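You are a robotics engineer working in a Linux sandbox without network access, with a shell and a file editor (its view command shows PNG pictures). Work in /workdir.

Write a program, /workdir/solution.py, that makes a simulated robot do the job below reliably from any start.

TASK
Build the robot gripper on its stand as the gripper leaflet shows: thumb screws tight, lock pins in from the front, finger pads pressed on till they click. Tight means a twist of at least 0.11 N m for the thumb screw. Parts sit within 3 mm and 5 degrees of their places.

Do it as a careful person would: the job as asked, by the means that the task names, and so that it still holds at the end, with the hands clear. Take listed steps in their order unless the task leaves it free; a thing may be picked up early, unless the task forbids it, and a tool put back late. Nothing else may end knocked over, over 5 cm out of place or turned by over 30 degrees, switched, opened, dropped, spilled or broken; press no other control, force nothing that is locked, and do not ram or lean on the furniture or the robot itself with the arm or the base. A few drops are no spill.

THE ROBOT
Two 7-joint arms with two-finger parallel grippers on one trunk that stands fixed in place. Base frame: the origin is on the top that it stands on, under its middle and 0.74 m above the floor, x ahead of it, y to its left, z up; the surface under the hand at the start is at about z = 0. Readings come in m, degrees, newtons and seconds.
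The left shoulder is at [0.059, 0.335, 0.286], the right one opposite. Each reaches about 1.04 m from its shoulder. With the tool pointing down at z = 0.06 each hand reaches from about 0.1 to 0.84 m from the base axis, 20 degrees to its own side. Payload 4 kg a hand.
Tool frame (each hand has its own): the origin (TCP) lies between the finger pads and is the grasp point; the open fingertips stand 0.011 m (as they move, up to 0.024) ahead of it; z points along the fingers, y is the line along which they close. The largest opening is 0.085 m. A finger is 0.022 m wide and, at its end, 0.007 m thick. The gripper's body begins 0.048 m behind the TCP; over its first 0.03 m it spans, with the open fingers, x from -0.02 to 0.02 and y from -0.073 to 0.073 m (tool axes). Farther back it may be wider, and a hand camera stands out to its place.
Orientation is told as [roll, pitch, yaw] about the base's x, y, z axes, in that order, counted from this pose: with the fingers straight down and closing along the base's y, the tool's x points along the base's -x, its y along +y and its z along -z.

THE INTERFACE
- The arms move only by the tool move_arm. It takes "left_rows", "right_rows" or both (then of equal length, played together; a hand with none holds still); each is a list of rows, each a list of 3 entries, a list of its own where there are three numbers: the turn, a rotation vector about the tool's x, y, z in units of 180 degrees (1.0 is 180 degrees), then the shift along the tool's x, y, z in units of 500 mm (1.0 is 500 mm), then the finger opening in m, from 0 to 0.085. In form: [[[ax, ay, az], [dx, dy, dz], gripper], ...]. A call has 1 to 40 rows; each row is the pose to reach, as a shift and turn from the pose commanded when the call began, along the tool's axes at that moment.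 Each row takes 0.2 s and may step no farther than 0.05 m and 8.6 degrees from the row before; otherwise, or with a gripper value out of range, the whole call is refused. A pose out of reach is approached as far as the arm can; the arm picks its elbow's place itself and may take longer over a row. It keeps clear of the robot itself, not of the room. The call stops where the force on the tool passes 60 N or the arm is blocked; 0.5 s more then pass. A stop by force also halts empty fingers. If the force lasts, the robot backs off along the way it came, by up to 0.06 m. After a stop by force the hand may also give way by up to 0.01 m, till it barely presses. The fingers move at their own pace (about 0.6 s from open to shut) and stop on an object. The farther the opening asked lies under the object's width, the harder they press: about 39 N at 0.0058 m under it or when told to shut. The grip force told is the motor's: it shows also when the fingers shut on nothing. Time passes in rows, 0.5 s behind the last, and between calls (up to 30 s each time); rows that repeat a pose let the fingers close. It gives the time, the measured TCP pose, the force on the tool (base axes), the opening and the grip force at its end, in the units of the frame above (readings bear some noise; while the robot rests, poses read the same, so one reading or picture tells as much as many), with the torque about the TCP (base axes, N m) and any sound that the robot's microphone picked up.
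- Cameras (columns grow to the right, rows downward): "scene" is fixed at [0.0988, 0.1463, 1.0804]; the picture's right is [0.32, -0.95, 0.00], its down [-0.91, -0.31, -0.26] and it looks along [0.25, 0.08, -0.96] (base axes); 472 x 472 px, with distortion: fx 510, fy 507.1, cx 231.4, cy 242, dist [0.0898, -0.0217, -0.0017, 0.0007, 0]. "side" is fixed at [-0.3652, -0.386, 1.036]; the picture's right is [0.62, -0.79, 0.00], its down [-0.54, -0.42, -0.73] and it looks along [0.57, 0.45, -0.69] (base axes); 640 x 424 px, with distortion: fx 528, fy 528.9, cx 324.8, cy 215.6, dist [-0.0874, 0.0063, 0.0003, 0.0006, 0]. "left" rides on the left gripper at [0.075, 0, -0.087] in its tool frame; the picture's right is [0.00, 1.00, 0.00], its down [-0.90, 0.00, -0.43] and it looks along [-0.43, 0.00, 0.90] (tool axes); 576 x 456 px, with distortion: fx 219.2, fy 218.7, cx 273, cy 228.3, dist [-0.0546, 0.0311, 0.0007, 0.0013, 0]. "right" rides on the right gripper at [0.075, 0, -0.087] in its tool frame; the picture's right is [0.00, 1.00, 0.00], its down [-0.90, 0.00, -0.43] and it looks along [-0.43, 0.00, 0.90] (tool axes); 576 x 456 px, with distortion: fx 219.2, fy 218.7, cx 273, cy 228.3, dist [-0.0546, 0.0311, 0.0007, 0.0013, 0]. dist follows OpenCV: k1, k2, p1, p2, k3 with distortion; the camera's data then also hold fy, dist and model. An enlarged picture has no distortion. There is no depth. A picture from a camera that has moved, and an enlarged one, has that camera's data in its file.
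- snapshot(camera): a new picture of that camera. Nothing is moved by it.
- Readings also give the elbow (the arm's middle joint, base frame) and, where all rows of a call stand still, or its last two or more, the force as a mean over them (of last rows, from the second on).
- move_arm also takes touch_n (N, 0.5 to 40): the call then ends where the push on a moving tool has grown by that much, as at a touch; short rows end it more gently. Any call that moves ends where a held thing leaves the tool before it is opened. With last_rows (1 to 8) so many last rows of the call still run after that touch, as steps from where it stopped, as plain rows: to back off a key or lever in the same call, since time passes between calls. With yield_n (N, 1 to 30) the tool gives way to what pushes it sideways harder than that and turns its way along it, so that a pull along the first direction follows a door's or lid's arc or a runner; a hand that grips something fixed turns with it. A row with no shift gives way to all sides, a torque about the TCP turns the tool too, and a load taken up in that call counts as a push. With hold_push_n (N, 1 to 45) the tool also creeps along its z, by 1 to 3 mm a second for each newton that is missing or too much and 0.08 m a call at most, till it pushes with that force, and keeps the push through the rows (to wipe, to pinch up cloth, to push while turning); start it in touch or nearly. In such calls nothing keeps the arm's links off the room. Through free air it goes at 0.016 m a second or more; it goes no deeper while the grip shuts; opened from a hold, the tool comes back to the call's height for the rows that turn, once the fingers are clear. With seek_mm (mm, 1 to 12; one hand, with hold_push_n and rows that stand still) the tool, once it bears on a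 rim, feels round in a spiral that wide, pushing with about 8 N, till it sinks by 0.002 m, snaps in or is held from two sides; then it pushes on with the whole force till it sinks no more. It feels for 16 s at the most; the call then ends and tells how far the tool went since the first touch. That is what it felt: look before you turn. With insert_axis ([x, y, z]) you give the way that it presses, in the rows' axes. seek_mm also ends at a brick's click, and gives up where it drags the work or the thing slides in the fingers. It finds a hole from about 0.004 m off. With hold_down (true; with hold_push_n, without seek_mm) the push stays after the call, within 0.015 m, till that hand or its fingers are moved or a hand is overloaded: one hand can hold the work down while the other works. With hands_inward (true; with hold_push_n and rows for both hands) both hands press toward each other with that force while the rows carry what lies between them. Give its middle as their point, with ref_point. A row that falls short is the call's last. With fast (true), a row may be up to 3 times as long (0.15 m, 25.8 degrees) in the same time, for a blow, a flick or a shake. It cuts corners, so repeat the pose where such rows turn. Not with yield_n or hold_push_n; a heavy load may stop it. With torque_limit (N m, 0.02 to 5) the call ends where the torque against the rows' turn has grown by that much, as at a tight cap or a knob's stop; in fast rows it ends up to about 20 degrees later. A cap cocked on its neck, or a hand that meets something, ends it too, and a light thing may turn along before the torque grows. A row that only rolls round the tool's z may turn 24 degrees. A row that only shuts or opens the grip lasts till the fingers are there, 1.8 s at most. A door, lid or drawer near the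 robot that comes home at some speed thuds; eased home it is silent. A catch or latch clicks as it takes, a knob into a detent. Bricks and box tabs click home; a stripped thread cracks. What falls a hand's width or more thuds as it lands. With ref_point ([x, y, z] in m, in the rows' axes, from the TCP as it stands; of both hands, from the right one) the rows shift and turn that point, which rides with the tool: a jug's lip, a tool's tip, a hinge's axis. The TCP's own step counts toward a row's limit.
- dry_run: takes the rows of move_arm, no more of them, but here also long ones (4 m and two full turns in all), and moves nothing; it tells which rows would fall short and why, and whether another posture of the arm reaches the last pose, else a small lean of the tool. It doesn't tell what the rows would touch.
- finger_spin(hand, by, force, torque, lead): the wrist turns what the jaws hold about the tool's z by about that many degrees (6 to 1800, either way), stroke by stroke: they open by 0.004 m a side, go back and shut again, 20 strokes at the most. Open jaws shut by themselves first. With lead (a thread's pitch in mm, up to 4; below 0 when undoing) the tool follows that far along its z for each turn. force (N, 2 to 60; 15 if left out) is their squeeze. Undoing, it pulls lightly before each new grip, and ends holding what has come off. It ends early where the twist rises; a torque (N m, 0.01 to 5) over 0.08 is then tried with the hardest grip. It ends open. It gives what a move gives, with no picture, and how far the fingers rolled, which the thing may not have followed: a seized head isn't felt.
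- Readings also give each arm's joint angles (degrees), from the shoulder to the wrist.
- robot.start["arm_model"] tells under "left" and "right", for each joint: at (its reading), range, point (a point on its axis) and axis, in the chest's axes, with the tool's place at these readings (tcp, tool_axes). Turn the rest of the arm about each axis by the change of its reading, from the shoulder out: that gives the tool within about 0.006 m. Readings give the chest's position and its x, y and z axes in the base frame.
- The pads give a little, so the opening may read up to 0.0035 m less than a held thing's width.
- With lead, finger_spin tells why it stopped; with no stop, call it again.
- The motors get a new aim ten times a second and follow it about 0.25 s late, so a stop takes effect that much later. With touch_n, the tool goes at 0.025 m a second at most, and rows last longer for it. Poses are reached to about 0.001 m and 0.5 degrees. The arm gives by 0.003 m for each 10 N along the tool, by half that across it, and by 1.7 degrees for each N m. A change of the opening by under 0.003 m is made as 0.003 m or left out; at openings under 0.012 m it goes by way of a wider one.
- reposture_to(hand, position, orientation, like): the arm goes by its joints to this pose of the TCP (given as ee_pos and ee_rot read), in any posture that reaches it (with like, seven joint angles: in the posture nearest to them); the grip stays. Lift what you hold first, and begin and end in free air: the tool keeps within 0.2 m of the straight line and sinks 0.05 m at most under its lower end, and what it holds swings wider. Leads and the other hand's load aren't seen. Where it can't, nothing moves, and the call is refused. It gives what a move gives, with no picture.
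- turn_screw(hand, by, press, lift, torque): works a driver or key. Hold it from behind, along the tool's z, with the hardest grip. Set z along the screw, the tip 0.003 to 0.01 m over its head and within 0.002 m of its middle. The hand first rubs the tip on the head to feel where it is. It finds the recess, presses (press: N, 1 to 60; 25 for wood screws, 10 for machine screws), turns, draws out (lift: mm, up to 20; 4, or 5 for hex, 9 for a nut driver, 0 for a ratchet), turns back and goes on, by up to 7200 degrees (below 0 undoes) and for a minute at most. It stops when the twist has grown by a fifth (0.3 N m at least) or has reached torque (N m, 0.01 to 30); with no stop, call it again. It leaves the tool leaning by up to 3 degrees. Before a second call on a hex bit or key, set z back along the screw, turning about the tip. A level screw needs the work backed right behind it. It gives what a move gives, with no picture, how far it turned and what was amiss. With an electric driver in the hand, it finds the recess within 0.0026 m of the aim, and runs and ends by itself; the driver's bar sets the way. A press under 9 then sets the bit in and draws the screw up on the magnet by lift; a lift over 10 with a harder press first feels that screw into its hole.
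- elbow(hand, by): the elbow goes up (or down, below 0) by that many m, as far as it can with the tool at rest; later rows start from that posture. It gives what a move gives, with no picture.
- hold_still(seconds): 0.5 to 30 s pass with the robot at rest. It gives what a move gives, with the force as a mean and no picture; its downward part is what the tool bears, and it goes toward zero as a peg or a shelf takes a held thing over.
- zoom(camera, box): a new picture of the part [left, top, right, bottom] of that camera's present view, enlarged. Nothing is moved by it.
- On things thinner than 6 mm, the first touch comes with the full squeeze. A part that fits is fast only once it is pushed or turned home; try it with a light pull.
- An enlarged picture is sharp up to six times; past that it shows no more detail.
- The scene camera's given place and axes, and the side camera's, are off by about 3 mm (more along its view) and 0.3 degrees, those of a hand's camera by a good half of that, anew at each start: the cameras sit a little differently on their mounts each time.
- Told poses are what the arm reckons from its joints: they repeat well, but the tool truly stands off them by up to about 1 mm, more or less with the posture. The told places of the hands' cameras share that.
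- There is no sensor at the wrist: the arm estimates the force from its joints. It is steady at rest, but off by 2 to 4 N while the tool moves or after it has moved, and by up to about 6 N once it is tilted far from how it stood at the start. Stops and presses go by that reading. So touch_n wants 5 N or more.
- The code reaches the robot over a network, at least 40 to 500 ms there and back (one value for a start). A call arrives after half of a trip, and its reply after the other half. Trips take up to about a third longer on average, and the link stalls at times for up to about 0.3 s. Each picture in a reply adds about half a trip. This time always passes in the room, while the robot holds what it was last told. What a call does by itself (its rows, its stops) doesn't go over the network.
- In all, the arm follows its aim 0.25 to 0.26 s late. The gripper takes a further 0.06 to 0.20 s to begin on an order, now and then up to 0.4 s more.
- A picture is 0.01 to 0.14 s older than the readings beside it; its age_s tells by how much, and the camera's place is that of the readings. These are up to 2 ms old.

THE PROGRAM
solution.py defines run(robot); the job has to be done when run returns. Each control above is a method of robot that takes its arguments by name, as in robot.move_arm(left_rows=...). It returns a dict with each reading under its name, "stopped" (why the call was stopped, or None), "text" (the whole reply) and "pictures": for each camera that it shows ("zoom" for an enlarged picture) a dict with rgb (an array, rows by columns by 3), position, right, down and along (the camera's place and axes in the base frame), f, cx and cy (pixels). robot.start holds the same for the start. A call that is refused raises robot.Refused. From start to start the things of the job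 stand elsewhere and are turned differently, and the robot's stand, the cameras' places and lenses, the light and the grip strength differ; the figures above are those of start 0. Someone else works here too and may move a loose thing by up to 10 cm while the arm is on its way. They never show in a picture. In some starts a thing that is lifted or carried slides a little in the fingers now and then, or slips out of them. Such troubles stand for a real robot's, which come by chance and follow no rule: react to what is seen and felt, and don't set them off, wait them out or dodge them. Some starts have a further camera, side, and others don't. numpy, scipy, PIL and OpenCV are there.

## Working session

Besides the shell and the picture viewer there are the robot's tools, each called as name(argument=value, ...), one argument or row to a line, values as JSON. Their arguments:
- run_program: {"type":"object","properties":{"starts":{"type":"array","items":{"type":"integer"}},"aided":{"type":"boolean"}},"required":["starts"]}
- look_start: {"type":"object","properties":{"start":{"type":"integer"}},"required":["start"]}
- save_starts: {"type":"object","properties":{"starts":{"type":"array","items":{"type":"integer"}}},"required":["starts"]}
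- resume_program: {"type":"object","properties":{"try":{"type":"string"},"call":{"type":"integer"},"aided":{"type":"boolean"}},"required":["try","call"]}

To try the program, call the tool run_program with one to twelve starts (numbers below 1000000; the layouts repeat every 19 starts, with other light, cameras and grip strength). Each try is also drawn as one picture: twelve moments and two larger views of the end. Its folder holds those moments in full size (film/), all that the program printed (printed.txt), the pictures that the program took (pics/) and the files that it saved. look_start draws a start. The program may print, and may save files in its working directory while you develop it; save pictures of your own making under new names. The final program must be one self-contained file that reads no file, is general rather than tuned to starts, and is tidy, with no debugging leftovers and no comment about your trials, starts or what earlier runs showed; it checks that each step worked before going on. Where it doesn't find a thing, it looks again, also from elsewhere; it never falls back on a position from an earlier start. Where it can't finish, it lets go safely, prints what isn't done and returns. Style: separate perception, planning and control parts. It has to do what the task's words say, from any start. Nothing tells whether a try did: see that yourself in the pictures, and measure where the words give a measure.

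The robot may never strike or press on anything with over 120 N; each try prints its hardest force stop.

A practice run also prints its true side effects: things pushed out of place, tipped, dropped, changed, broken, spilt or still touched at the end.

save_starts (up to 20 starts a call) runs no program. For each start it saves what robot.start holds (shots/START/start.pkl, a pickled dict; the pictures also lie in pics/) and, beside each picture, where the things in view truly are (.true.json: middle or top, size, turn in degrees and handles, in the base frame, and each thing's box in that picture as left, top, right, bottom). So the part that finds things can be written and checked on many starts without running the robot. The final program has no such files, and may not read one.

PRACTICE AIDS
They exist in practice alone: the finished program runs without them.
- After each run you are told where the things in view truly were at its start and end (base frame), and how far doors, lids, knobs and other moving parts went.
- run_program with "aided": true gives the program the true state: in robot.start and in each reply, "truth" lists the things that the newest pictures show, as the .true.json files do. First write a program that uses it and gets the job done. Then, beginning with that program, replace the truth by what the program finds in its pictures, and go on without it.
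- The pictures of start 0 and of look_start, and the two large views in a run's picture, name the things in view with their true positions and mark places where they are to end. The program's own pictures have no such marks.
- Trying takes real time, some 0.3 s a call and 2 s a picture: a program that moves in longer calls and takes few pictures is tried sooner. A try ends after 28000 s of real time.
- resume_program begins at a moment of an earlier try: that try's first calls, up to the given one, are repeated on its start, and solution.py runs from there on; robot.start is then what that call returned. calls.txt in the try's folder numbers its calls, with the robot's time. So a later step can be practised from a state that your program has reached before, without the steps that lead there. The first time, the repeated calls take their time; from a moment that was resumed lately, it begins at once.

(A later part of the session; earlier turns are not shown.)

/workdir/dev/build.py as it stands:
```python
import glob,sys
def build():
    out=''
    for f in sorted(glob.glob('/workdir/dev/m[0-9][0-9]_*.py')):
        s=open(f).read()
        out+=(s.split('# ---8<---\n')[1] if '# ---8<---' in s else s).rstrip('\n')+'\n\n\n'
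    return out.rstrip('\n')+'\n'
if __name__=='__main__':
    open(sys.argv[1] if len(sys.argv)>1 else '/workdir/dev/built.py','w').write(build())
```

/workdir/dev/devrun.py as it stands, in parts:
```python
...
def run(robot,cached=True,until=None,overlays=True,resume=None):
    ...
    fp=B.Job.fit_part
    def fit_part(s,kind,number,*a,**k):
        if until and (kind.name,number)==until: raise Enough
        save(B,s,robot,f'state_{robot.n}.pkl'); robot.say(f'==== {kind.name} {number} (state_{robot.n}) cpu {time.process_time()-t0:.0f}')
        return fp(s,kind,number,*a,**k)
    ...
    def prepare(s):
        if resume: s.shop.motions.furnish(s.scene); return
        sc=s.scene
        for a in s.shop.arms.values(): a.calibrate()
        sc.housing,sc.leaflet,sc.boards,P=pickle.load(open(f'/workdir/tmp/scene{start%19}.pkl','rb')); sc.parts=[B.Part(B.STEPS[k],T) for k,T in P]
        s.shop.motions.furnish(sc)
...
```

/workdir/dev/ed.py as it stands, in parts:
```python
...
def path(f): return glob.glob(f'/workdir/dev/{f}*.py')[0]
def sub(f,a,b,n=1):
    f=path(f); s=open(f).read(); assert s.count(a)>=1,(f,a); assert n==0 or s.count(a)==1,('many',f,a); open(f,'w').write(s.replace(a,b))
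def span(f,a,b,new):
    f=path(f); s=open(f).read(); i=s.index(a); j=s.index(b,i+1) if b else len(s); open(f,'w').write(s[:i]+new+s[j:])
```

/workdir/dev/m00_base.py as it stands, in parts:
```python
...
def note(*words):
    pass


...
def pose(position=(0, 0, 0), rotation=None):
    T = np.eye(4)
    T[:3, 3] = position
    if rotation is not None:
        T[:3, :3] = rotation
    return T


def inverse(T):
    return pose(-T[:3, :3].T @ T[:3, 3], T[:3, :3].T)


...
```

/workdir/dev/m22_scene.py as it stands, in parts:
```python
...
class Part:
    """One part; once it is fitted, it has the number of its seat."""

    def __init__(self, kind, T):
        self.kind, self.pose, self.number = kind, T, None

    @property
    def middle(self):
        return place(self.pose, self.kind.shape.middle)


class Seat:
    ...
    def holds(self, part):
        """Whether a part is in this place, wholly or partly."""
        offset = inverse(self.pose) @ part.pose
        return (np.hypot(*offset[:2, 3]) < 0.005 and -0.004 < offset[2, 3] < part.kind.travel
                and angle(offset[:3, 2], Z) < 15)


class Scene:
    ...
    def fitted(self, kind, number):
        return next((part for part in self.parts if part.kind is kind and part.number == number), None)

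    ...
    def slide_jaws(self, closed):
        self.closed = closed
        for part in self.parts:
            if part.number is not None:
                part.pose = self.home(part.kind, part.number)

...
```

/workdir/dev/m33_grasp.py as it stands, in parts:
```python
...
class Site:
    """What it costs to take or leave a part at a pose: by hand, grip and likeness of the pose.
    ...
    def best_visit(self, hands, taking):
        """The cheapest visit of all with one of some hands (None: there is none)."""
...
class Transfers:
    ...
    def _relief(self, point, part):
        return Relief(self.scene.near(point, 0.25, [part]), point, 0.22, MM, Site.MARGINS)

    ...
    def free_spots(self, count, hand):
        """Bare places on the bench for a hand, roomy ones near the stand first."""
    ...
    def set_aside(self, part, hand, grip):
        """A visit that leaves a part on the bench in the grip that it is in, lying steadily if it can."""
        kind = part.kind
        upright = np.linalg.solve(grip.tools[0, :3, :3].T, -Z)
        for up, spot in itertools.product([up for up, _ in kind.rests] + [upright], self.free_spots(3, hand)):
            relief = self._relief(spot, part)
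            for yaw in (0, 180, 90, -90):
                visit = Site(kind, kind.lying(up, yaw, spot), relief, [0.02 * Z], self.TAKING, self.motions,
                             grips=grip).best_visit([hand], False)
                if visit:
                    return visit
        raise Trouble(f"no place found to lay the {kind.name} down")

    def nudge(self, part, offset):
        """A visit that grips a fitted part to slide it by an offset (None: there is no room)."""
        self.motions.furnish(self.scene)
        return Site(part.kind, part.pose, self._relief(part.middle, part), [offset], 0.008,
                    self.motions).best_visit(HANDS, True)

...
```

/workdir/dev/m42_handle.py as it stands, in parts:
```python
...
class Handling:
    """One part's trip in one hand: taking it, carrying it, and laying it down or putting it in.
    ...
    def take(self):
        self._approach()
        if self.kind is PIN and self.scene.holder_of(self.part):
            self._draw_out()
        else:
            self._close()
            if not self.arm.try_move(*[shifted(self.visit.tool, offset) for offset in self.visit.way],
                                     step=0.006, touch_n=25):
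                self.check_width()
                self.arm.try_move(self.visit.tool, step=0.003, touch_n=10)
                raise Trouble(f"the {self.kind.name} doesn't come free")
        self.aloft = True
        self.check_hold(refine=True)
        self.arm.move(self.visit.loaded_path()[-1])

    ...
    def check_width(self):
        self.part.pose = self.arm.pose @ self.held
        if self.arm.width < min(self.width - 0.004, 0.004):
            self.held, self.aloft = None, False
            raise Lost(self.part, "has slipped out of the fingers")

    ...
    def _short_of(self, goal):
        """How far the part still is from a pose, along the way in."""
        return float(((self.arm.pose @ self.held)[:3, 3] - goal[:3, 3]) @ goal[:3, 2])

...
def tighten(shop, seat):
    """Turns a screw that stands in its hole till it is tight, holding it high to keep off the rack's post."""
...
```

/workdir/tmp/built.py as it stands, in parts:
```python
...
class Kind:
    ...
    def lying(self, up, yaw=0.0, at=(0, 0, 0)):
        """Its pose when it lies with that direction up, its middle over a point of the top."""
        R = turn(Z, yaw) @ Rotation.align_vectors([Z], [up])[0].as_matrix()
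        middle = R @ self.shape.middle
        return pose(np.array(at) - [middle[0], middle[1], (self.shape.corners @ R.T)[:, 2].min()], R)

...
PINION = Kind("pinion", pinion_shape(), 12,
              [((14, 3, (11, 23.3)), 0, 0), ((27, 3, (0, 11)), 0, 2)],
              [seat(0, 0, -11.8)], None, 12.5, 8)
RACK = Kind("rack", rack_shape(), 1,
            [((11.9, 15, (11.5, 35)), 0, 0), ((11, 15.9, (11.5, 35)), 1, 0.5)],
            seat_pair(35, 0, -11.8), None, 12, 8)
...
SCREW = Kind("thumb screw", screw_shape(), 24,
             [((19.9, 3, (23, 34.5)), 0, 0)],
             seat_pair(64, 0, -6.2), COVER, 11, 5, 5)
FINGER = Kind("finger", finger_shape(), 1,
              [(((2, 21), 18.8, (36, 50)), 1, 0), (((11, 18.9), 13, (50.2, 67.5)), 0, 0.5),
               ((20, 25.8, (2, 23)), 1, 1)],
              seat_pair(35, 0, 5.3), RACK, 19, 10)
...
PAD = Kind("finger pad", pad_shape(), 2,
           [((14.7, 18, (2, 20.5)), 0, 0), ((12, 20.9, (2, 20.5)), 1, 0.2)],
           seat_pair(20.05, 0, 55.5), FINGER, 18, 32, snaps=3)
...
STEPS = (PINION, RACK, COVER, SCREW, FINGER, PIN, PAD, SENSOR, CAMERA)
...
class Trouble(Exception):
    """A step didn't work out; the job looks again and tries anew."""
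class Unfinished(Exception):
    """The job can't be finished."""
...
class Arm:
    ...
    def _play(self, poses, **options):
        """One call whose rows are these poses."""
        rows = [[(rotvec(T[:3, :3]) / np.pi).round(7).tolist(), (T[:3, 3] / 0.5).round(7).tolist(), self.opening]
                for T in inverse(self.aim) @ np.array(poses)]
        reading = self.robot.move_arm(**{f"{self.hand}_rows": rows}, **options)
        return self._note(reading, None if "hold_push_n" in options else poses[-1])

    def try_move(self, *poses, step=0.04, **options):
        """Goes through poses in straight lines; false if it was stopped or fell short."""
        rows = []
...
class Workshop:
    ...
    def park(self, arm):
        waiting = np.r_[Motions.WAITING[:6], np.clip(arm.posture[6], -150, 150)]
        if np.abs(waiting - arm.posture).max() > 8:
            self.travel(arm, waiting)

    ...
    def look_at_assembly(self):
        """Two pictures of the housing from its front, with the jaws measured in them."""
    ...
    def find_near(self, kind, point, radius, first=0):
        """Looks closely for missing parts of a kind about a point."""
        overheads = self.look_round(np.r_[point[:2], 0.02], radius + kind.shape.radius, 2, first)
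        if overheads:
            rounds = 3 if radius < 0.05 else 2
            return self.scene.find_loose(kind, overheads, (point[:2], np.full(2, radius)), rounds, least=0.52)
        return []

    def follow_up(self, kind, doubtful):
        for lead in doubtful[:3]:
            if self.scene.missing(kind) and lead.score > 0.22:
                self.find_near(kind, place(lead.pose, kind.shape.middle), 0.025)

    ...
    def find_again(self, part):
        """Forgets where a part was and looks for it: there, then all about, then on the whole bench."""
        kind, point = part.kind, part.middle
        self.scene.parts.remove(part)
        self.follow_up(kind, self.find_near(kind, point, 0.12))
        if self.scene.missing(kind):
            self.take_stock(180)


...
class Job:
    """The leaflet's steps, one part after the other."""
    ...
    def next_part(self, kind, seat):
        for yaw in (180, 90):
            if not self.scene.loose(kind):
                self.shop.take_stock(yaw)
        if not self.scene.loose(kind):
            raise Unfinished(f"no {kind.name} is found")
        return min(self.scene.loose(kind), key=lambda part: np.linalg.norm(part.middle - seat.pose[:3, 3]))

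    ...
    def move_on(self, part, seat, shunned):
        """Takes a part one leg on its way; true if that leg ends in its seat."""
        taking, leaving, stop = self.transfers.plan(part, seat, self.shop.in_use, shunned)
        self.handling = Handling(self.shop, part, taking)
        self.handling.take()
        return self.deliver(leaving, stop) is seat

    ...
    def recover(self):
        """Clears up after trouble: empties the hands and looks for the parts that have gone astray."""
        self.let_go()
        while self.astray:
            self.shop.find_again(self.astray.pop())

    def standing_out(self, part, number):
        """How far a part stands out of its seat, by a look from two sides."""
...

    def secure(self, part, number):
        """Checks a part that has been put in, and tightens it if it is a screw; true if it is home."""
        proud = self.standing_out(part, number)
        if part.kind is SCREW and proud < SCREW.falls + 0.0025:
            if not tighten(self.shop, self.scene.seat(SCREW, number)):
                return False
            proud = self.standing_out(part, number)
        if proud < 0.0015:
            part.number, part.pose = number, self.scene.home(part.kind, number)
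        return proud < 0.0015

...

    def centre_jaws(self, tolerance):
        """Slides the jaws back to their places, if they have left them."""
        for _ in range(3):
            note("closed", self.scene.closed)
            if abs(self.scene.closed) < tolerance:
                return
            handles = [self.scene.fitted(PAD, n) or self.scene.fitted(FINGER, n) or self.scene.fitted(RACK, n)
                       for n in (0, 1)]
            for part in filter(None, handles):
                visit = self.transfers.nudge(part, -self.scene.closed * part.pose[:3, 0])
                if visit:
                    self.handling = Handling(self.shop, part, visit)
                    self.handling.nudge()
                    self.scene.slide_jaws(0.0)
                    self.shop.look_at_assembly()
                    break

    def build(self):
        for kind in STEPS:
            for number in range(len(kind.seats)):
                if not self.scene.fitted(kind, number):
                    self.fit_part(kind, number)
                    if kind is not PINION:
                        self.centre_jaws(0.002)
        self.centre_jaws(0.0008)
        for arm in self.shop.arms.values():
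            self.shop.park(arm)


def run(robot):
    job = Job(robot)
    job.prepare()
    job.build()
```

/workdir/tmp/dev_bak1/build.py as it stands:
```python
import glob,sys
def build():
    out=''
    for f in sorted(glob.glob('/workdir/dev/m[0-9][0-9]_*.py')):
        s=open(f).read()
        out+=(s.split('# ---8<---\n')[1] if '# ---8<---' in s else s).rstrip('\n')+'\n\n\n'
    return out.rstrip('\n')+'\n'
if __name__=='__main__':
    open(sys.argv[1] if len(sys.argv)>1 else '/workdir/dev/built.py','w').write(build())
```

```bash
cd /workdir; cat dev/lg dev/ov dev/ed.py; cat dev/harness.py | head -80; ls runs/026_start0; dev/lg 026 | tail -60
```

```text
#!/bin/bash
# usage: lg run_dir [from-pattern] [to-pattern] : the log without plain moves (ALL=1: everything, FIT=1: with fits)
f=/workdir/runs/$1/log.txt
awk -v a="${2:-.}" -v b="${3:-ZZZZ}" '$0~a&&!on{on=1;print;next} on&&$0~b{exit} on' $f | grep -Ev '^#[0-9]+ zoom' | if [ -n "$ALL" ]; then cat; elif [ -n "$FIT" ]; then grep -E '^(==|!!|  \* [^l]|  \* like 0.[0-7]|  \. |Trace|  File|[a-zA-Z])|STOP|hold_| fing [lr] |REFUSED|ound|click|thud'; else grep -E '^(==|!!|  \* [^l]|  \* like 0.[0-7]|  \. .* e=0\.[0-5]|  \. held (None|.*True)|Trace|[a-zA-Z])|STOP|hold_| fing [lr] |REFUSED|ound|click|thud'; fi | cut -c1-${W:-190}
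#!/usr/bin/env python
# usage: ov run first last [cols] [scale] : montage of overlays (or ov run n1,n2,n3)
import sys,glob,cv2,numpy as np,os
run=sys.argv[1]; fs=sorted(glob.glob(f'/workdir/runs/{run}/ov/*.jpg')); num=lambda f:int(os.path.basename(f)[:4])
if ',' in sys.argv[2]: ns=[int(x) for x in sys.argv[2].split(',') if x]; fs=[f for f in fs if num(f) in ns]; rest=sys.argv[3:]
else: fs=[f for f in fs if int(sys.argv[2])<=num(f)<=int(sys.argv[3])]; rest=sys.argv[4:]
cols=int(rest[0]) if rest else 3; k=float(rest[1]) if len(rest)>1 else 0.75
ims=[cv2.resize(cv2.imread(f),None,fx=k,fy=k,interpolation=cv2.INTER_AREA if k<1 else cv2.INTER_CUBIC) for f in fs]
h=max(i.shape[0] for i in ims);w=max(i.shape[1] for i in ims); cols=min(cols,len(ims))
M=np.zeros((h*((len(ims)+cols-1)//cols),w*cols,3),np.uint8)
for k,i in enumerate(ims): M[k//cols*h:k//cols*h+i.shape[0],k%cols*w:k%cols*w+i.shape[1]]=i
cv2.imwrite('/workdir/tmp/a.png',M)
"""dev only: small edits"""
import glob
def path(f): return glob.glob(f'/workdir/dev/{f}*.py')[0]
def sub(f,a,b,n=1):
    f=path(f); s=open(f).read(); assert s.count(a)>=1,(f,a); assert n==0 or s.count(a)==1,('many',f,a); open(f,'w').write(s.replace(a,b))
def span(f,a,b,new):
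    f=path(f); s=open(f).read(); i=s.index(a); j=s.index(b,i+1) if b else len(s); open(f,'w').write(s[:i]+new+s[j:])
"""dev only: a proxy round the robot that logs calls and keeps pictures"""
import re,pickle,time,os,numpy as np
np.set_printoptions(precision=4,suppress=True,linewidth=200)
class Proxy:
    def __init__(s,robot,first=0):
        s._r=robot; s.start=robot.start; s.Refused=robot.Refused; s.n=first; s.logf=open('log.txt','w'); s.last=robot.start
    def say(s,*a): print(*a,file=s.logf,flush=True)
    def __getattr__(s,name):
        f=getattr(s._r,name)
        def call(**k):
            s.n+=1
            try: r=f(**k)
            except s.Refused as e:
                s.say(f'#{s.n} {name} REFUSED {e}',{a:np.round(b,3).tolist() for a,b in k.items() if a in('position','orientation','like')}); raise
            h=k.get('hand') or ('left' if 'left_rows' in k else 'right' if 'right_rows' in k else None)
            if h:
                s.last=r
                o={a:(np.round(b,3).tolist() if isinstance(b,(list,float)) else b) for a,b in k.items() if not a.endswith('_rows') and a not in('hand','position','orientation','like')}
                rows=k.get(h+'_rows')
                d=f"n{len(rows)} d{np.linalg.norm(rows[-1][1])*500:.1f} g{rows[-1][2]*1000:.0f}" if rows else ''
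                t=' '.join(l for l in r['text'].split('\n') if not l.startswith(('left_','right_','time','chest')) and 'joints allow' not in l)
                t=re.sub(r'stopped in (row \d+) \(\w+ hand\):',r'STOP \1',t); t=re.sub(r'; the commanded pose.*?(got|one)','',t).replace('the force on the tool changed by as much as was asked','touch').replace(' tool went since the first touch','').replace('it sank and bears again, or is held from two sides','sank/held')
                J=lambda v:' '.join(f'{x:.1f}' for x in v)
                o=' '.join(f'{a[:5]}={b}' for a,b in o.items() if a!='insert_axis')
                s.say(f"#{s.n} {name[:4]} {h[0]} {d} {o} > {J(np.array(r[h+'_ee_pos'])*1000)} | {J(r[h+'_ee_rot'])} F {J(r[h+'_force'])} w{r[h+'_width']*1000:.1f}",
                      f"q={np.round(r[h+'_joint angles']).astype(int).tolist()}" if name[0]=='r' else '', t[:500])
            else: s.say(f'#{s.n} {name}')
            return r
        return call
built.py
calls.txt
dump
film
film.png
log.txt
ov
pics
printed.txt
solution.py
state_573.pkl
state_610.pkl
state_644.pklawk: fatal: cannot open file `/workdir/runs/026/log.txt' for reading: No such file or directory
```

View /workdir/start0/pics/000_scene.png

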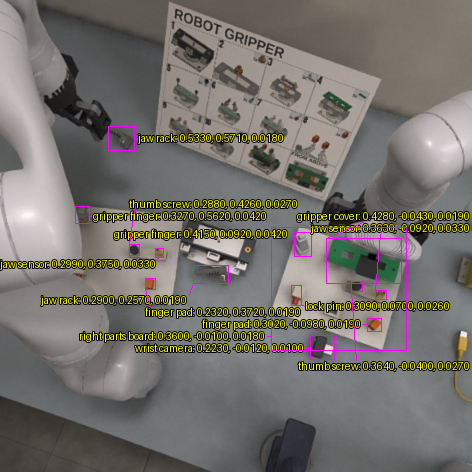

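```bash
cd /workdir; dev/lg 026_start0 | tail -70; cat runs/026_start0/printed.txt | tail
```

```text
==== sensor 0 (state_573) cpu 0
== plan sensor left w=12.0 tilt 1>0 to=seat grip <0.00 10.00 50.50 | 127.3 -127.3 0.0> 1.5s
  * like 0.7892
  * touch -0.0009421 <-0.12 -0.00 -0.94 | 0.1 -0.2 -0.0>
  * end -0.0009421 <-0.12 -0.00 -0.94 | 0.1 -0.2 -0.0>
  * misfit <0.02 0.19 1.01 | 0.2 0.2 -0.8>
  * closed 0.0006326
==== sensor 1 (state_610) cpu 4
== plan sensor left w=12.0 tilt 1>0 to=seat grip <0.00 10.00 43.00 | 127.3 127.3 0.0> 0.8s
  * touch -0.000908 <0.07 -0.09 -0.91 | 0.1 0.1 0.1>
  * end -0.000908 <0.07 -0.09 -0.91 | 0.1 0.1 0.1>
  * misfit <-0.23 -0.23 0.67 | -0.0 -0.2 0.3>
  * closed 0.0006746
==== wrist camera 0 (state_644) cpu 7
== plan wrist camera right w=43.7 tilt 42>45 to=holder grip <0.00 15.76 22.51 | 100.8 -100.8 41.8> 2.1s
  * touch -0.0001089 <-0.05 0.28 -0.11 | -0.1 0.0 0.0>
  * end -0.0001089 <-0.05 0.28 -0.11 | -0.1 0.0 0.0>
== plan wrist camera right w=43.7 tilt 0>0 to=seat grip <0.00 -6.00 22.69 | 127.3 127.3 0.0> 0.5s
  * touch 0.0002759 <-0.13 -0.62 0.28 | 0.1 -0.2 -0.0>
  * end 0.0002759 <-0.13 -0.62 0.28 | 0.1 -0.2 -0.0>
  * misfit <0.21 -0.26 -0.77 | -0.0 0.4 0.2>
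  * closed 0.0005311
  * closed 0.0005311
calls 711 cpu 14
```

```bash
cd /workdir; cp -r dev tmp/dev_bak2; cat > tmp/e1.py <<'EOF'
import sys; sys.path.insert(0,'/workdir/dev')
from ed import *
sub('m40','''        reading = self.robot.move_arm(**{f"{self.hand}_rows": rows}, **options)
''','''        try:
            reading = self.robot.move_arm(**{f"{self.hand}_rows": rows}, **options)
        except self.robot.Refused as refusal:
            raise Trouble(f"a move was refused ({refusal})") from refusal
''')
sub('m22','''    """One part; once it is fitted, it has the number of its seat."""

    def __init__(self, kind, T):
        self.kind, self.pose, self.number = kind, T, None
''','''    """One part; once it is fitted, it has the number of its seat. clicked tells that it was heard to snap on."""

    def __init__(self, kind, T):
        self.kind, self.pose, self.number, self.clicked = kind, T, None, False
''')
sub('m42','''        self.check_width()
        note("end", self._short_of(goal), inverse(goal) @ arm.pose @ self.held)
        return self._short_of(goal) < kind.falls + 0.0025
''','''        self.part.clicked = arm.snaps > snaps
        self.check_width()
        note("end", self._short_of(goal), inverse(goal) @ arm.pose @ self.held)
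        return self.part.clicked or self._short_of(goal) < kind.falls + 0.0025
''')
sub('m33','''        for up, spot in itertools.product([up for up, _ in kind.rests] + [upright], self.free_spots(3, hand)):
            relief = self._relief(spot, part)
            for yaw in (0, 180, 90, -90):
                visit = Site(kind, kind.lying(up, yaw, spot), relief, [0.02 * Z], self.TAKING, self.motions,
                             grips=grip).best_visit([hand], False)
''','''        stances = [(up, 0) for up, _ in kind.rests] + [(upright, height) for height in (0, 0.005, 0.012)]
        for (up, height), spot in itertools.product(stances, self.free_spots(3, hand)):
            relief = self._relief(spot, part)
            for yaw in (0, 180, 90, -90):
                visit = Site(kind, kind.lying(up, yaw, spot + height * Z), relief, [0.02 * Z], self.TAKING,
                             self.motions, grips=grip).best_visit([hand], False)
''')
sub('m41','''        self.scene.parts.remove(part)
        self.follow_up(kind, self.find_near(kind, point, 0.12))
''','''        self.scene.parts = [other for other in self.scene.parts if other is not part]
        self.follow_up(kind, self.find_near(kind, point, 0.12))
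''')
span('m50','    def secure(self','    def fit_part','''    def secure(self, part, number, tolerance):
        """Checks a part that has been put in, and tightens it if it is a screw; true if it is home."""
        proud = self.standing_out(part, number)
        if part.kind is SCREW and proud < SCREW.falls + 0.0025:
            if not tighten(self.shop, self.scene.seat(SCREW, number)):
                return False
            proud = self.standing_out(part, number)
        home = proud < tolerance or (part.clicked and proud < 0.003)
        if home:
            part.number, part.pose = number, self.scene.home(part.kind, number)
        return home

''')
span('m50','    def fit_part','    def centre_jaws','''    def persist(self, step, attempts):
        """Tries a step till it tells that it is done, clearing up after each trouble; false if it never does.

        The step gets the number of the attempt and the tool's poses at which something went wrong.
        """
        shunned = []
        for attempt in range(attempts):
            try:
                self.recover()
                if step(attempt, shunned):
                    return True
            except Lost as lost:
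                print(f"Looking again: {lost}.")
                self.astray.append(lost.part)
            except Trouble as trouble:
                print(f"Trying again: {trouble}.")
                shunned += [self.handling.visit.tool] if self.handling else []
        return False

    def fit_part(self, kind, number):
        def step(attempt, shunned):
            seat = self.scene.seat(kind, number)
            part, tolerance = self.next_part(kind, seat), 0.0018 if attempt < 4 else 0.0025
            return ((seat.holds(part) and self.secure(part, number, tolerance))
                    or (self.move_on(part, seat, shunned) and self.secure(part, number, tolerance)))

        if not self.persist(step, self.ATTEMPTS):
            raise Unfinished(f"the {kind.name} couldn't be fitted")

''')
span('m50','    def centre_jaws',None,'''    def centre_jaws(self, tolerance):
        """Slides the jaws back to their places, if they have left them."""
        def step(attempt, shunned):
            note("closed", self.scene.closed)
            if abs(self.scene.closed) < tolerance:
                return True
            handles = [self.scene.fitted(PAD, n) or self.scene.fitted(FINGER, n) or self.scene.fitted(RACK, n)
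                       for n in (attempt % 2, 1 - attempt % 2)]
            for part in filter(None, handles):
                visit = self.transfers.nudge(part, -self.scene.closed * part.pose[:3, 0])
                if visit:
                    self.handling = Handling(self.shop, part, visit)
                    self.handling.nudge()
                    self.scene.slide_jaws(0.0)
                    self.shop.look_at_assembly()
                    return False
            return True

        self.persist(step, 4)

    def undone(self):
        """The (kind, number) pairs of the seats that are still empty, in the leaflet's order."""
        return [(kind, number) for kind in STEPS for number in range(len(kind.seats))
                if not self.scene.fitted(kind, number)]

    def build(self):
        for kind, number in self.undone():
            self.fit_part(kind, number)
            if kind is not PINION:
                self.centre_jaws(0.002)
        self.centre_jaws(0.0008)

    def withdraw(self):
        """Lets go of everything and takes both hands well clear."""
        def step(*_):
            for arm in self.shop.arms.values():
                self.shop.park(arm)
            return True

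        self.astray = []
        self.persist(step, 4)

    def work(self):
        try:
            self.prepare()
            self.build()
        except (Trouble, Unfinished) as reason:
            print(f"Giving up: {reason}.")
        self.withdraw()
        names = [kind.name for kind, _ in self.undone()]
        print(f"Not done: {', '.join(names)}." if names else "The gripper is built.")


def run(robot):
    Job(robot).work()
''')
EOF
python tmp/e1.py; python dev/build.py tmp/b.py; python -c "import ast;ast.parse(open('tmp/b.py').read())"; dev/sol "overlays=True"; df -h /workdir | tail -1; du -sh runs
```

```text
/dev/vda        252G  3.5G   78G   5% /
2.0G	runs
```

```bash
cd /workdir; python - <<'EOF'
import sys; sys.path.insert(0,'/workdir/dev')
from ed import *
sub('m50','''                self.astray.append(lost.part)
''','''                self.astray += [lost.part] * (lost.part.number is None)
''')
EOF
```

```text
(no output)
```

run_program(
  starts=[0,1,2,3,4,5],
)

```text
start 0: the program ran to its end; ended at 1739 s after 722 calls; force stops 0; side effects: none; picture: runs/027_start0/film.png
truly, at the start (base frame, m): jaw rack middle [0.533, 0.571, 0.018], turned 80.0 degrees; gripper finger middle [0.327, 0.562, 0.042], turned -77.0 degrees; lock pin middle [0.209, 0.519, 0.026], turned -77.0 degrees; jaw sensor middle [0.299, 0.375, 0.033], turned -77.0 degrees; jaw rack middle [0.29, 0.257, 0.019], turned 115.0 degrees; gripper finger middle [0.415, 0.092, 0.042], turned 45.0 degrees; lock pin middle [0.309, 0.07, 0.026], turned -91.0 degrees; jaw sensor middle [0.363, -0.092, 0.033], turned -91.0 degrees; jaw pinion middle [0.228, 0.676, 0.012], turned -72.0 degrees; gripper cover middle [0.428, -0.043, 0.019], turned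 -91.0 degrees; wrist camera middle [0.223, -0.012, 0.01], turned 179.0 degrees; finger pad middle [0.232, 0.372, 0.019], turned -77.0 degrees; thumb screw middle [0.288, 0.426, 0.027], turned 103.0 degrees; finger pad middle [0.302, -0.098, 0.019], turned 65.0 degrees; thumb screw middle [0.364, -0.04, 0.027], turned 89.0 degrees; right parts board middle [0.36, -0.01, 0.018], turned -91.0 degrees
truly, at the end (base frame, m): jaw rack middle [0.365, 0.254, 0.076], turned 90.0 degrees; gripper finger middle [0.359, 0.233, 0.109], turned 90.0 degrees; lock pin middle [0.352, 0.227, 0.085], turned -90.0 degrees; jaw sensor middle [0.325, 0.322, 0.069], turned -90.0 degrees; jaw rack middle [0.352, 0.267, 0.076], turned -90.0 degrees; gripper finger middle [0.359, 0.288, 0.109], turned -90.0 degrees; lock pin middle [0.352, 0.294, 0.085], turned -90.0 degrees; jaw sensor middle [0.325, 0.198, 0.069], turned 90.0 degrees; jaw pinion middle [0.358, 0.26, 0.07], turned -175.0 degrees; gripper cover middle [0.358, 0.261, 0.073], turned -90.0 degrees; wrist camera middle [0.32, 0.26, 0.063], turned -90.0 degrees; finger pad middle [0.359, 0.278, 0.136], turned -90.0 degrees; thumb screw middle [0.358, 0.324, 0.081], turned -77.0 degrees; finger pad middle [0.359, 0.243, 0.136], turned 90.0 degrees; thumb screw middle [0.358, 0.196, 0.081], turned 63.0 degrees
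Trying again: the right hand didn't get where it should (None).
The gripper is built.
calls 722 cpu 76

start 1: the program ran to its end; ended at 1747 s after 883 calls; force stops 0; side effects: none; picture: runs/027_start1/film.png
truly, at the start (base frame, m): jaw rack middle [0.147, 0.577, 0.018], turned -97.0 degrees; gripper finger middle [0.36, 0.689, 0.042], turned -90.0 degrees; lock pin middle [0.236, 0.674, 0.026], turned -90.0 degrees; jaw sensor middle [0.292, 0.513, 0.033], turned -90.0 degrees; jaw rack middle [0.2, 0.332, 0.018], turned 111.0 degrees; gripper finger middle [0.288, 0.209, 0.042], turned -111.0 degrees; lock pin middle [0.156, 0.196, 0.026], turned -93.0 degrees; jaw sensor middle [0.202, 0.032, 0.033], turned -93.0 degrees; jaw pinion middle [0.493, 0.63, 0.012], turned 163.0 degrees; gripper cover middle [0.269, 0.078, 0.019], turned -93.0 degrees; wrist camera middle [0.18, 0.39, 0.01], turned 34.0 degrees; finger pad middle [0.226, 0.525, 0.019], turned -90.0 degrees; thumb screw middle [0.292, 0.565, 0.027], turned 90.0 degrees; finger pad middle [0.137, 0.048, 0.019], turned -93.0 degrees; thumb screw middle [0.205, 0.084, 0.027], turned 87.0 degrees; left parts board middle [0.288, 0.595, 0.018], turned -90.0 degrees
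truly, at the end (base frame, m): jaw rack middle [0.315, 0.353, 0.076], turned 90.0 degrees; gripper finger middle [0.308, 0.332, 0.109], turned 90.0 degrees; lock pin middle [0.301, 0.326, 0.085], turned -90.0 degrees; jaw sensor middle [0.275, 0.422, 0.069], turned -90.0 degrees; jaw rack middle [0.301, 0.367, 0.076], turned -91.0 degrees; gripper finger middle [0.308, 0.389, 0.109], turned -91.0 degrees; lock pin middle [0.301, 0.394, 0.085], turned -90.0 degrees; jaw sensor middle [0.275, 0.298, 0.069], turned 90.0 degrees; jaw pinion middle [0.308, 0.36, 0.07], turned 67.0 degrees; gripper cover middle [0.309, 0.36, 0.073], turned -90.0 degrees; wrist camera middle [0.27, 0.36, 0.063], turned -91.0 degrees; finger pad middle [0.308, 0.379, 0.137], turned 89.0 degrees; thumb screw middle [0.308, 0.424, 0.081], turned -117.0 degrees; finger pad middle [0.308, 0.342, 0.136], turned 90.0 degrees; thumb screw middle [0.308, 0.296, 0.081], turned -178.0 degrees
Trying again: the left hand didn't get where it should (None).
Trying again: the right hand didn't get where it should (None).
The gripper is built.
calls 883 cpu 91

start 2: the program ran to its end; ended at 2245 s after 885 calls; force stops 0; side effects: none; picture: runs/027_start2/film.png
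truly, at the start (base frame, m): jaw rack middle [0.173, 0.222, 0.018], turned -130.0 degrees; gripper finger middle [0.439, 0.426, 0.042], turned -94.0 degrees; lock pin middle [0.315, 0.419, 0.026], turned -94.0 degrees; jaw sensor middle [0.359, 0.255, 0.033], turned -94.0 degrees; jaw rack middle [0.448, 0.156, 0.018], turned -158.0 degrees; gripper finger middle [0.456, -0.094, 0.042], turned 89.0 degrees; lock pin middle [0.318, -0.08, 0.026], turned -96.0 degrees; jaw sensor middle [0.356, -0.246, 0.033], turned -96.0 degrees; jaw pinion middle [0.241, 0.094, 0.012], turned -60.0 degrees; gripper cover middle [0.425, -0.204, 0.019], turned -96.0 degrees; wrist camera middle [0.099, 0.101, 0.01], turned -147.0 degrees; finger pad middle [0.298, 0.282, 0.019], turned 131.0 degrees; thumb screw middle [0.363, 0.306, 0.027], turned 86.0 degrees; finger pad middle [0.292, -0.227, 0.019], turned -96.0 degrees; thumb screw middle [0.362, -0.195, 0.027], turned 84.0 degrees; gripper leaflet middle [0.638, 0.065, 0.133], turned -93.0 degrees
truly, at the end (base frame, m): jaw rack middle [0.365, 0.055, 0.076], turned 90.0 degrees; gripper finger middle [0.359, 0.033, 0.109], turned 90.0 degrees; lock pin middle [0.315, 0.419, 0.026], turned -94.0 degrees; jaw sensor middle [0.359, 0.255, 0.033], turned -94.0 degrees; jaw rack middle [0.352, 0.072, 0.076], turned -90.0 degrees; gripper finger middle [0.359, 0.093, 0.109], turned -90.0 degrees; lock pin middle [0.318, -0.08, 0.026], turned -96.0 degrees; jaw sensor middle [0.356, -0.246, 0.033], turned -96.0 degrees; jaw pinion middle [0.358, 0.06, 0.07], turned -167.0 degrees; gripper cover middle [0.359, 0.06, 0.073], turned -90.0 degrees; wrist camera middle [0.099, 0.101, 0.01], turned -147.0 degrees; finger pad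 middle [0.298, 0.282, 0.019], turned 131.0 degrees; thumb screw middle [0.358, 0.124, 0.081], turned 17.0 degrees; finger pad middle [0.292, -0.227, 0.019], turned -96.0 degrees; thumb screw middle [0.358, -0.004, 0.081], turned 140.0 degrees
Trying again: the left hand didn't get where it should (stopped in row 4 (left hand): the held thing left the tool; the commanded pose is now the measured one).
Looking again: the cover has slipped out of the fingers.
Trying again: the right hand didn't get where it should (stopped in row 4 (right hand): the held thing left the tool; the commanded pose is now the measured one).
Looking again: the cover has slipped out of the fingers.
Trying again: the right hand didn't get where it should (None).
Looking again: the rack isn't where it was.
Looking again: the rack isn't where it was.
Looking again: the rack isn't where it was.
Looking again: the rack isn't where it was.
Looking again: the rack isn't where it was.
Looking again: the finger isn't seen in its seat.
Giving up: no finger is found.
Not done: finger, lock pin, lock pin, finger pad, finger pad, sensor, sensor, wrist camera.
calls 885 cpu 575

start 3: the program ran to its end; ended at 1339 s after 664 calls; force stops 0; side effects: none; picture: runs/027_start3/film.png
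truly, at the start (base frame, m): jaw rack middle [0.078, 0.204, 0.018], turned 153.0 degrees; gripper finger middle [0.44, 0.337, 0.042], turned -57.0 degrees; lock pin middle [0.308, 0.347, 0.026], turned -86.0 degrees; jaw sensor middle [0.374, 0.19, 0.033], turned -86.0 degrees; jaw rack middle [0.253, 0.075, 0.018], turned -152.0 degrees; gripper finger middle [0.425, -0.044, 0.042], turned -81.0 degrees; lock pin middle [0.305, -0.078, 0.026], turned -81.0 degrees; jaw sensor middle [0.386, -0.229, 0.033], turned -81.0 degrees; jaw pinion middle [0.569, 0.441, 0.012], turned -174.0 degrees; gripper cover middle [0.441, -0.169, 0.019], turned -81.0 degrees; wrist camera middle [0.472, 0.128, 0.01], turned -175.0 degrees; finger pad middle [0.308, 0.198, 0.019], turned -86.0 degrees; thumb screw middle [0.371, 0.242, 0.027], turned 94.0 degrees; finger pad middle [0.319, -0.227, 0.019], turned -81.0 degrees; thumb screw middle [0.377, -0.177, 0.027], turned 99.0 degrees; right parts board middle [0.369, -0.148, 0.018], turned -81.0 degrees
truly, at the end (base frame, m): jaw rack middle [0.365, 0.054, 0.076], turned 90.0 degrees; gripper finger middle [0.359, 0.034, 0.109], turned 90.0 degrees; lock pin middle [0.352, 0.028, 0.085], turned -91.0 degrees; jaw sensor middle [0.325, 0.122, 0.069], turned 90.0 degrees; jaw rack middle [0.352, 0.066, 0.076], turned -90.0 degrees; gripper finger middle [0.359, 0.087, 0.109], turned -90.0 degrees; lock pin middle [0.352, 0.094, 0.085], turned -91.0 degrees; jaw sensor middle [0.325, -0.002, 0.069], turned 89.0 degrees; jaw pinion middle [0.358, 0.06, 0.07], turned 99.0 degrees; gripper cover middle [0.358, 0.06, 0.073], turned -90.0 degrees; wrist camera middle [0.401, -0.138, 0.018], turned 104.0 degrees; finger pad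 middle [0.359, 0.077, 0.136], turned 89.0 degrees; thumb screw middle [0.358, 0.124, 0.081], turned -40.0 degrees; finger pad middle [0.359, 0.044, 0.136], turned -89.0 degrees; thumb screw middle [0.358, -0.004, 0.081], turned 139.0 degrees
Trying again: the left arm was stopped on its way (stopped (left hand): the held thing left the tool; the commanded pose is now the measured one).
Looking again: the wrist camera has slipped out of the fingers.
Looking again: the wrist camera isn't where it was.
Trying again: no way found to move the wrist camera.
Trying again: no way found to move the wrist camera.
Trying again: no way found to move the wrist camera.
Trying again: no way found to move the wrist camera.
Trying again: no way found to move the wrist camera.
Giving up: the wrist camera couldn't be fitted.
Not done: wrist camera.
calls 664 cpu 148

start 4: the program ran to its end; ended at 1886 s after 823 calls; force stops 0; side effects: none; picture: runs/027_start4/film.png
truly, at the start (base frame, m): jaw rack middle [0.05, 0.551, 0.018], turned -120.0 degrees; gripper finger middle [0.36, 0.639, 0.042], turned -90.0 degrees; lock pin middle [0.236, 0.624, 0.026], turned -90.0 degrees; jaw sensor middle [0.292, 0.463, 0.033], turned -90.0 degrees; jaw rack middle [0.254, -0.106, 0.018], turned 130.0 degrees; gripper finger middle [0.353, 0.208, 0.042], turned -27.0 degrees; lock pin middle [0.249, 0.169, 0.026], turned -85.0 degrees; jaw sensor middle [0.318, 0.013, 0.033], turned -85.0 degrees; jaw pinion middle [0.499, 0.545, 0.012], turned 63.0 degrees; gripper cover middle [0.378, 0.068, 0.019], turned -85.0 degrees; wrist camera middle [0.361, 0.383, 0.016], turned -135.0 degrees; finger pad middle [0.226, 0.475, 0.019], turned -90.0 degrees; thumb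 screw middle [0.241, 0.597, 0.018], turned 147.0 degrees; finger pad middle [0.265, 0.035, 0.019], turned -127.0 degrees; thumb screw middle [0.314, 0.065, 0.027], turned 95.0 degrees; right parts board middle [0.307, 0.094, 0.018], turned -85.0 degrees
truly, at the end (base frame, m): jaw rack middle [0.302, 0.317, 0.076], turned -90.0 degrees; gripper finger middle [0.309, 0.283, 0.109], turned 90.0 degrees; lock pin middle [0.302, 0.344, 0.085], turned -90.0 degrees; jaw sensor middle [0.275, 0.372, 0.069], turned -91.0 degrees; jaw rack middle [0.315, 0.303, 0.076], turned 90.0 degrees; gripper finger middle [0.309, 0.339, 0.109], turned -90.0 degrees; lock pin middle [0.302, 0.277, 0.085], turned -91.0 degrees; jaw sensor middle [0.275, 0.248, 0.069], turned 90.0 degrees; jaw pinion middle [0.308, 0.31, 0.07], turned -26.0 degrees; gripper cover middle [0.308, 0.31, 0.073], turned -90.0 degrees; wrist camera middle [0.27, 0.31, 0.063], turned -90.0 degrees; finger pad middle [0.309, 0.329, 0.136], turned -90.0 degrees; thumb screw middle [0.308, 0.374, 0.081], turned -78.0 degrees; finger pad middle [0.309, 0.293, 0.136], turned -90.0 degrees; thumb screw middle [0.308, 0.246, 0.081], turned 136.0 degrees
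Trying again: the lock pin binds in its holder.
Trying again: the fingers didn't close on the lock pin as planned.
Looking again: the lock pin isn't where it was.
Trying again: the lock pin doesn't go in.
Looking again: the lock pin didn't stay where it was laid.
Trying again: the left hand didn't get where it should (None).
Trying again: the right hand didn't get where it should (None).
The gripper is built.
calls 823 cpu 98

start 5: the program ran to its end; ended at 1574 s after 716 calls; force stops 0; side effects: none; picture: runs/027_start5/film.png
truly, at the start (base frame, m): jaw rack middle [0.076, 0.181, 0.018], turned -177.0 degrees; gripper finger middle [0.343, 0.363, 0.042], turned -84.0 degrees; lock pin middle [0.221, 0.335, 0.026], turned -84.0 degrees; jaw sensor middle [0.292, 0.181, 0.033], turned -84.0 degrees; jaw rack middle [0.098, 0.004, 0.018], turned 134.0 degrees; gripper finger middle [0.324, -0.145, 0.042], turned 174.0 degrees; lock pin middle [0.209, -0.211, 0.026], turned -60.0 degrees; jaw sensor middle [0.339, -0.321, 0.033], turned -60.0 degrees; jaw pinion middle [0.463, 0.356, 0.012], turned -150.0 degrees; gripper cover middle [0.369, -0.246, 0.019], turned -60.0 degrees; wrist camera middle [0.375, 0.071, 0.01], turned -52.0 degrees; finger pad middle [0.216, 0.206, 0.019], turned -113.0 degrees; thumb screw middle [0.287, 0.232, 0.027], turned 96.0 degrees; finger pad middle [0.269, -0.311, 0.019], turned -134.0 degrees; thumb screw middle [0.303, -0.232, 0.018], turned 31.0 degrees; left parts board middle [0.281, 0.262, 0.018], turned -84.0 degrees
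truly, at the end (base frame, m): jaw rack middle [0.315, 0.002, 0.076], turned 90.0 degrees; gripper finger middle [0.309, -0.019, 0.109], turned 90.0 degrees; lock pin middle [0.302, -0.025, 0.085], turned -91.0 degrees; jaw sensor middle [0.275, 0.072, 0.069], turned 90.0 degrees; jaw rack middle [0.301, 0.018, 0.076], turned -90.0 degrees; gripper finger middle [0.308, 0.04, 0.109], turned -90.0 degrees; lock pin middle [0.301, 0.045, 0.085], turned -90.0 degrees; jaw sensor middle [0.275, -0.052, 0.069], turned 90.0 degrees; jaw pinion middle [0.308, 0.01, 0.07], turned 119.0 degrees; gripper cover middle [0.308, 0.009, 0.073], turned 90.0 degrees; wrist camera middle [0.27, 0.01, 0.063], turned -90.0 degrees; finger pad middle [0.308, 0.03, 0.136], turned 90.0 degrees; thumb screw middle [0.308, 0.074, 0.081], turned -41.0 degrees; finger pad middle [0.309, -0.008, 0.136], turned -90.0 degrees; thumb screw middle [0.308, -0.054, 0.081], turned 35.0 degrees
Trying again: the right hand didn't get where it should (None).
Trying again: the right hand didn't get where it should (None).
Trying again: the right hand didn't get where it should (None).
Trying again: the left hand didn't get where it should (None).
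The gripper is built.
calls 716 cpu 79
```

```bash
cd /workdir; for s in 0 1 2 4 5; do echo "--- $s"; grep -B4 "didn't get where it should (None" runs/027_start$s/log.txt | grep -v zoom | cut -c1-260; done
```

```text
--- 0
  * end 2.693e-05 <0.57 -0.55 0.03 | 0.7 0.9 0.3>
#677 move r n1 d0.0 g49  > 314.0 259.6 85.0 | -1.0 0.0 -179.5 F -2.2 -0.7 1.9 w48.7  
#679 move r n3 d20.0 g49  > 316.8 257.0 99.9 | -0.6 0.2 179.5 F -1.7 0.2 0.4 w48.7  
!! Trying again: the right hand didn't get where it should (None).
--- 1
  * end 0.0008388 <1.25 -0.03 0.84 | -0.4 0.1 -0.1>
#370 move l n1 d0.0 g24  > 308.3 340.8 131.7 | -0.2 0.4 89.6 F 0.3 1.3 0.9 w24.1  
#372 move l n3 d20.0 g24  > 306.3 341.6 149.0 | 0.2 0.4 89.6 F 0.0 1.8 1.1 w24.1  
!! Trying again: the left hand didn't get where it should (None).
--
  * end -0.002272 <0.41 0.12 -2.27 | 0.1 0.1 -0.1>
#420 move r n1 d0.0 g18  > 277.7 388.3 103.1 | -17.1 14.1 174.9 F -0.6 0.8 0.6 w17.9  
#422 move r n3 d20.0 g18  > 277.9 382.3 121.4 | -17.4 14.4 174.4 F 0.2 0.8 -0.2 w17.9  
!! Trying again: the right hand didn't get where it should (None).
--- 2
  * end 0.004918 <0.77 -0.17 4.92 | -0.0 -0.1 0.0>
#368 move r n1 d0.0 g25  > 358.6 125.3 112.7 | 0.0 -6.8 -105.2 F 0.9 -0.6 1.3 w25.2  
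#370 move r n2 d20.0 g25  > 360.1 125.1 128.2 | 0.0 -6.8 -105.2 F 1.2 0.1 -0.7 w25.2  
!! Trying again: the right hand didn't get where it should (None).
--- 4
  * end -0.001243 <-0.48 0.51 -1.24 | -0.5 0.2 -0.9>
#680 move l n1 d0.0 g17  > 265.0 371.9 85.3 | 0.2 -6.8 179.0 F -1.6 -0.9 -1.1 w16.8  
#682 move l n2 d20.0 g17  > 265.3 373.6 102.7 | 0.2 -7.2 -180.0 F 0.0 -0.2 -2.4 w16.8  
!! Trying again: the left hand didn't get where it should (None).
--
  * end 0.00158 <0.29 0.20 1.58 | 0.2 0.5 -0.4>
#809 move r n1 d0.0 g49  > 264.5 309.6 86.7 | -0.5 -1.7 179.7 F 1.5 -1.7 1.1 w48.8  
#811 move r n3 d20.0 g49  > 265.7 307.1 101.4 | -0.1 -1.7 -179.8 F 1.3 -3.0 0.5 w48.8  
!! Trying again: the right hand didn't get where it should (None).
--- 5
  * like 0.9448
  . held <-0.23 -0.03 -0.04 | 0.0 0.2 0.0>
#89 move r n4 d157.7 g0  > 104.4 175.8 162.1 | 0.0 0.1 -86.8 F -0.4 1.3 -1.6 w12.0  right hand out of reach, approached as far as the arm can: row 3 (row 3: the arm would meet the other arm; short by 0.018 m and 0.0 degrees)
!! Trying again: the right hand didn't get where it should (None).
--
  * end 0.0007518 <0.19 0.81 0.75 | -0.2 0.0 -1.3>
#126 move r n1 d0.0 g17  > 307.7 -23.8 100.3 | -0.1 -0.1 178.7 F 1.0 0.5 -0.4 w16.4  
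#128 move r n3 d20.0 g17  > 305.9 -23.8 117.2 | -0.1 -0.1 179.7 F -0.9 -0.4 -0.3 w16.4  
!! Trying again: the right hand didn't get where it should (None).
--
  * end 0.005744 <-0.69 -1.06 5.74 | -0.2 0.3 -1.1>
#198 move r n1 d0.0 g25  > 308.0 74.8 112.7 | -0.2 -0.5 103.9 F -1.8 0.4 0.9 w25.2  
#200 move r n2 d20.0 g25  > 307.1 71.4 128.5 | 0.2 -0.1 104.9 F 0.1 0.3 -1.2 w25.2  
!! Trying again: the right hand didn't get where it should (None).
--
  * end 0.006262 <-0.56 0.23 6.26 | 0.2 -0.1 -1.0>
#259 move l n1 d0.0 g25  > 286.4 -59.2 103.7 | 0.5 59.9 -165.7 F -0.1 -1.0 0.5 w25.2  
#261 move l n2 d20.0 g25  > 269.2 -63.3 110.3 | 0.5 59.9 -164.7 F -0.5 -0.4 -0.4 w25.2  
!! Trying again: the left hand didn't get where it should (None).
```

```bash
cd /workdir; for s in 0 1 2 3 4 5; do echo "--- $s"; grep -E "^====|closed|misfit" runs/027_start$s/log.txt | awk '/^====/{printf "\n%s %s:",$2,$3} /closed/{printf " c%.1f",$3*1000} /misfit/{printf " [%s %s %s]",$3,$4,$5}' | tr '\n' ';' | sed 's/<//g'; echo; done
```

```text
--- 0
;pinion 0: [0.11 -0.01 0.09];rack 0: [-0.34 -0.17 0.15] c1.0;rack 1: [0.92 -0.25 0.13] c3.3 c0.9;cover 0: [-0.48 0.13 0.46] c0.9;thumb screw: [-0.07 0.07 5.89] [0.07 0.10 0.37] c1.6;thumb screw: [-0.06 -0.33 5.46] [-0.01 -0.05 0.80] c1.6;finger 0: [-0.60 -0.02 0.71] c1.7;finger 1: [0.47 0.38 0.51] c1.0;lock pin: [0.09 -0.16 -1.83] c1.4;lock pin: [0.19 0.05 -1.39] c1.6;finger pad: [1.21 0.74 0.37] c1.1;finger pad: [1.88 -0.55 0.62] c1.0;sensor 0: [0.05 0.18 0.67] c1.0;sensor 1: [-0.03 -0.28 0.68] c1.0;wrist camera: [0.07 -0.19 -0.02] c1.0 c1.0 c0.8
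--- 1
;pinion 0: [-0.03 0.32 -0.10];rack 0: [-0.18 0.08 0.35] c-1.3;rack 1: [-0.07 -0.03 0.35] c-1.2;cover 0: [-0.24 -0.03 0.49] c-1.3;thumb screw: [-0.20 0.17 5.54] [0.03 0.12 0.36] c0.9;thumb screw: [-0.17 -0.29 5.59] [-0.16 -0.13 0.18] c2.0;finger 0: [0.16 -0.20 0.99] c2.3 c0.9;finger 1: [0.76 0.33 0.86] c1.5;lock pin: [0.23 -0.19 -0.57] c2.6 c1.6;lock pin: [-0.74 -0.04 -1.12] c1.3;finger pad: [0.46 0.69 0.64] c1.3;finger pad: [1.70 -0.64 0.38] c1.2;sensor 0: [0.08 0.17 1.06] c1.2;sensor 1: [-0.40 -0.15 0.59] c1.2;wrist camera: [-0.05 -0.38 0.28] c0.9 c0.9 c0.8 c1.3 c0.8
--- 2
;pinion 0: [0.23 0.16 -0.30];rack 0: [0.34 -0.19 0.50] c0.4;rack 1: [6.34 0.66 -0.17] c-2.2 c2.2 c0.1;cover 0: [0.65 1.04 -0.22] c-0.1;thumb screw: [-0.14 0.23 5.20] [0.14 0.26 0.26] c3.7 c3.7 c3.7 c3.7;thumb screw: [-0.20 -0.15 6.07] [-0.05 0.09 0.72] c3.6 c3.6 c0.1;finger 0: [-4.08 0.03 1.49] c2.5 c-0.7;finger 1: [None  ]
--- 3
;pinion 0: [0.08 0.25 -0.19];rack 0: [0.59 0.33 0.90] c0.8;rack 1: [0.39 -0.26 0.13] c1.0;cover 0: [0.46 0.76 0.02] c1.1;thumb screw: [-0.10 0.35 5.20] [0.09 0.08 0.07] c1.5;thumb screw: [-0.15 -0.29 5.43] [0.07 -0.00 0.43] c1.6;finger 0: [-0.11 0.17 0.76] c1.5;finger 1: [0.06 0.33 0.68] c1.4;lock pin: [-0.28 0.12 -1.60] c1.3;lock pin: [-0.83 0.03 -1.28] c1.7;finger pad: [1.07 0.56 0.51] c1.7;finger pad: [1.75 -0.72 0.24] c1.6;sensor 0: [-0.09 -0.00 1.40] c1.6;sensor 1: [-0.12 -0.28 0.21] c1.5;wrist camera:
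--- 4
;pinion 0: [0.03 0.01 -0.42];rack 0: [-0.21 -0.12 0.14] c-1.6;rack 1: [0.20 0.36 -0.07] c-1.7;cover 0: [-0.33 -0.10 0.55] c-1.5;thumb screw: [-0.13 0.17 5.58] [0.15 0.12 0.40] c-0.1;thumb screw: [-0.16 -0.09 5.94] [-0.12 -0.14 0.24] c1.1;finger 0: [-0.96 0.22 0.65] c1.4;finger 1: [0.52 0.48 0.42] c0.3;lock pin: [-0.06 0.01 -1.66] c0.6;lock pin: [-0.47 -0.12 -1.23] c0.9;finger pad: [0.22 0.87 0.14] c0.9;finger pad: [1.78 -0.46 0.18] c0.7;sensor 0: [0.01 0.18 0.94] c0.7;sensor 1: [-0.10 -0.04 0.24] c0.7;wrist camera: [0.03 0.14 -0.35] c0.7 c0.7
--- 5
;pinion 0: [0.25 0.06 -0.16];rack 0: [0.49 -0.15 0.31] c0.6;rack 1: [-0.31 0.64 -0.22] c1.4;cover 0: [0.57 -0.02 0.38] c0.6;thumb screw: [-0.22 0.15 5.91] [0.12 0.12 0.37] c1.1;thumb screw: [-0.14 -0.26 5.44] [-0.11 -0.11 0.42] c1.2;finger 0: [-0.32 -0.74 0.53] c1.1;finger 1: [0.38 0.42 0.61] c0.8;lock pin: [-0.12 -0.00 -1.14] c0.0;lock pin: [-0.54 -0.14 -1.57] c-0.3;finger pad: [0.55 0.21 0.35] c-0.4;finger pad: [1.72 -0.62 0.10] c-0.5;sensor 0: [0.03 0.18 0.80] c-0.5;sensor 1: [0.03 -0.08 0.47] c-0.5;wrist camera: [0.09 -0.41 -0.33] c-0.6 c-0.6
```

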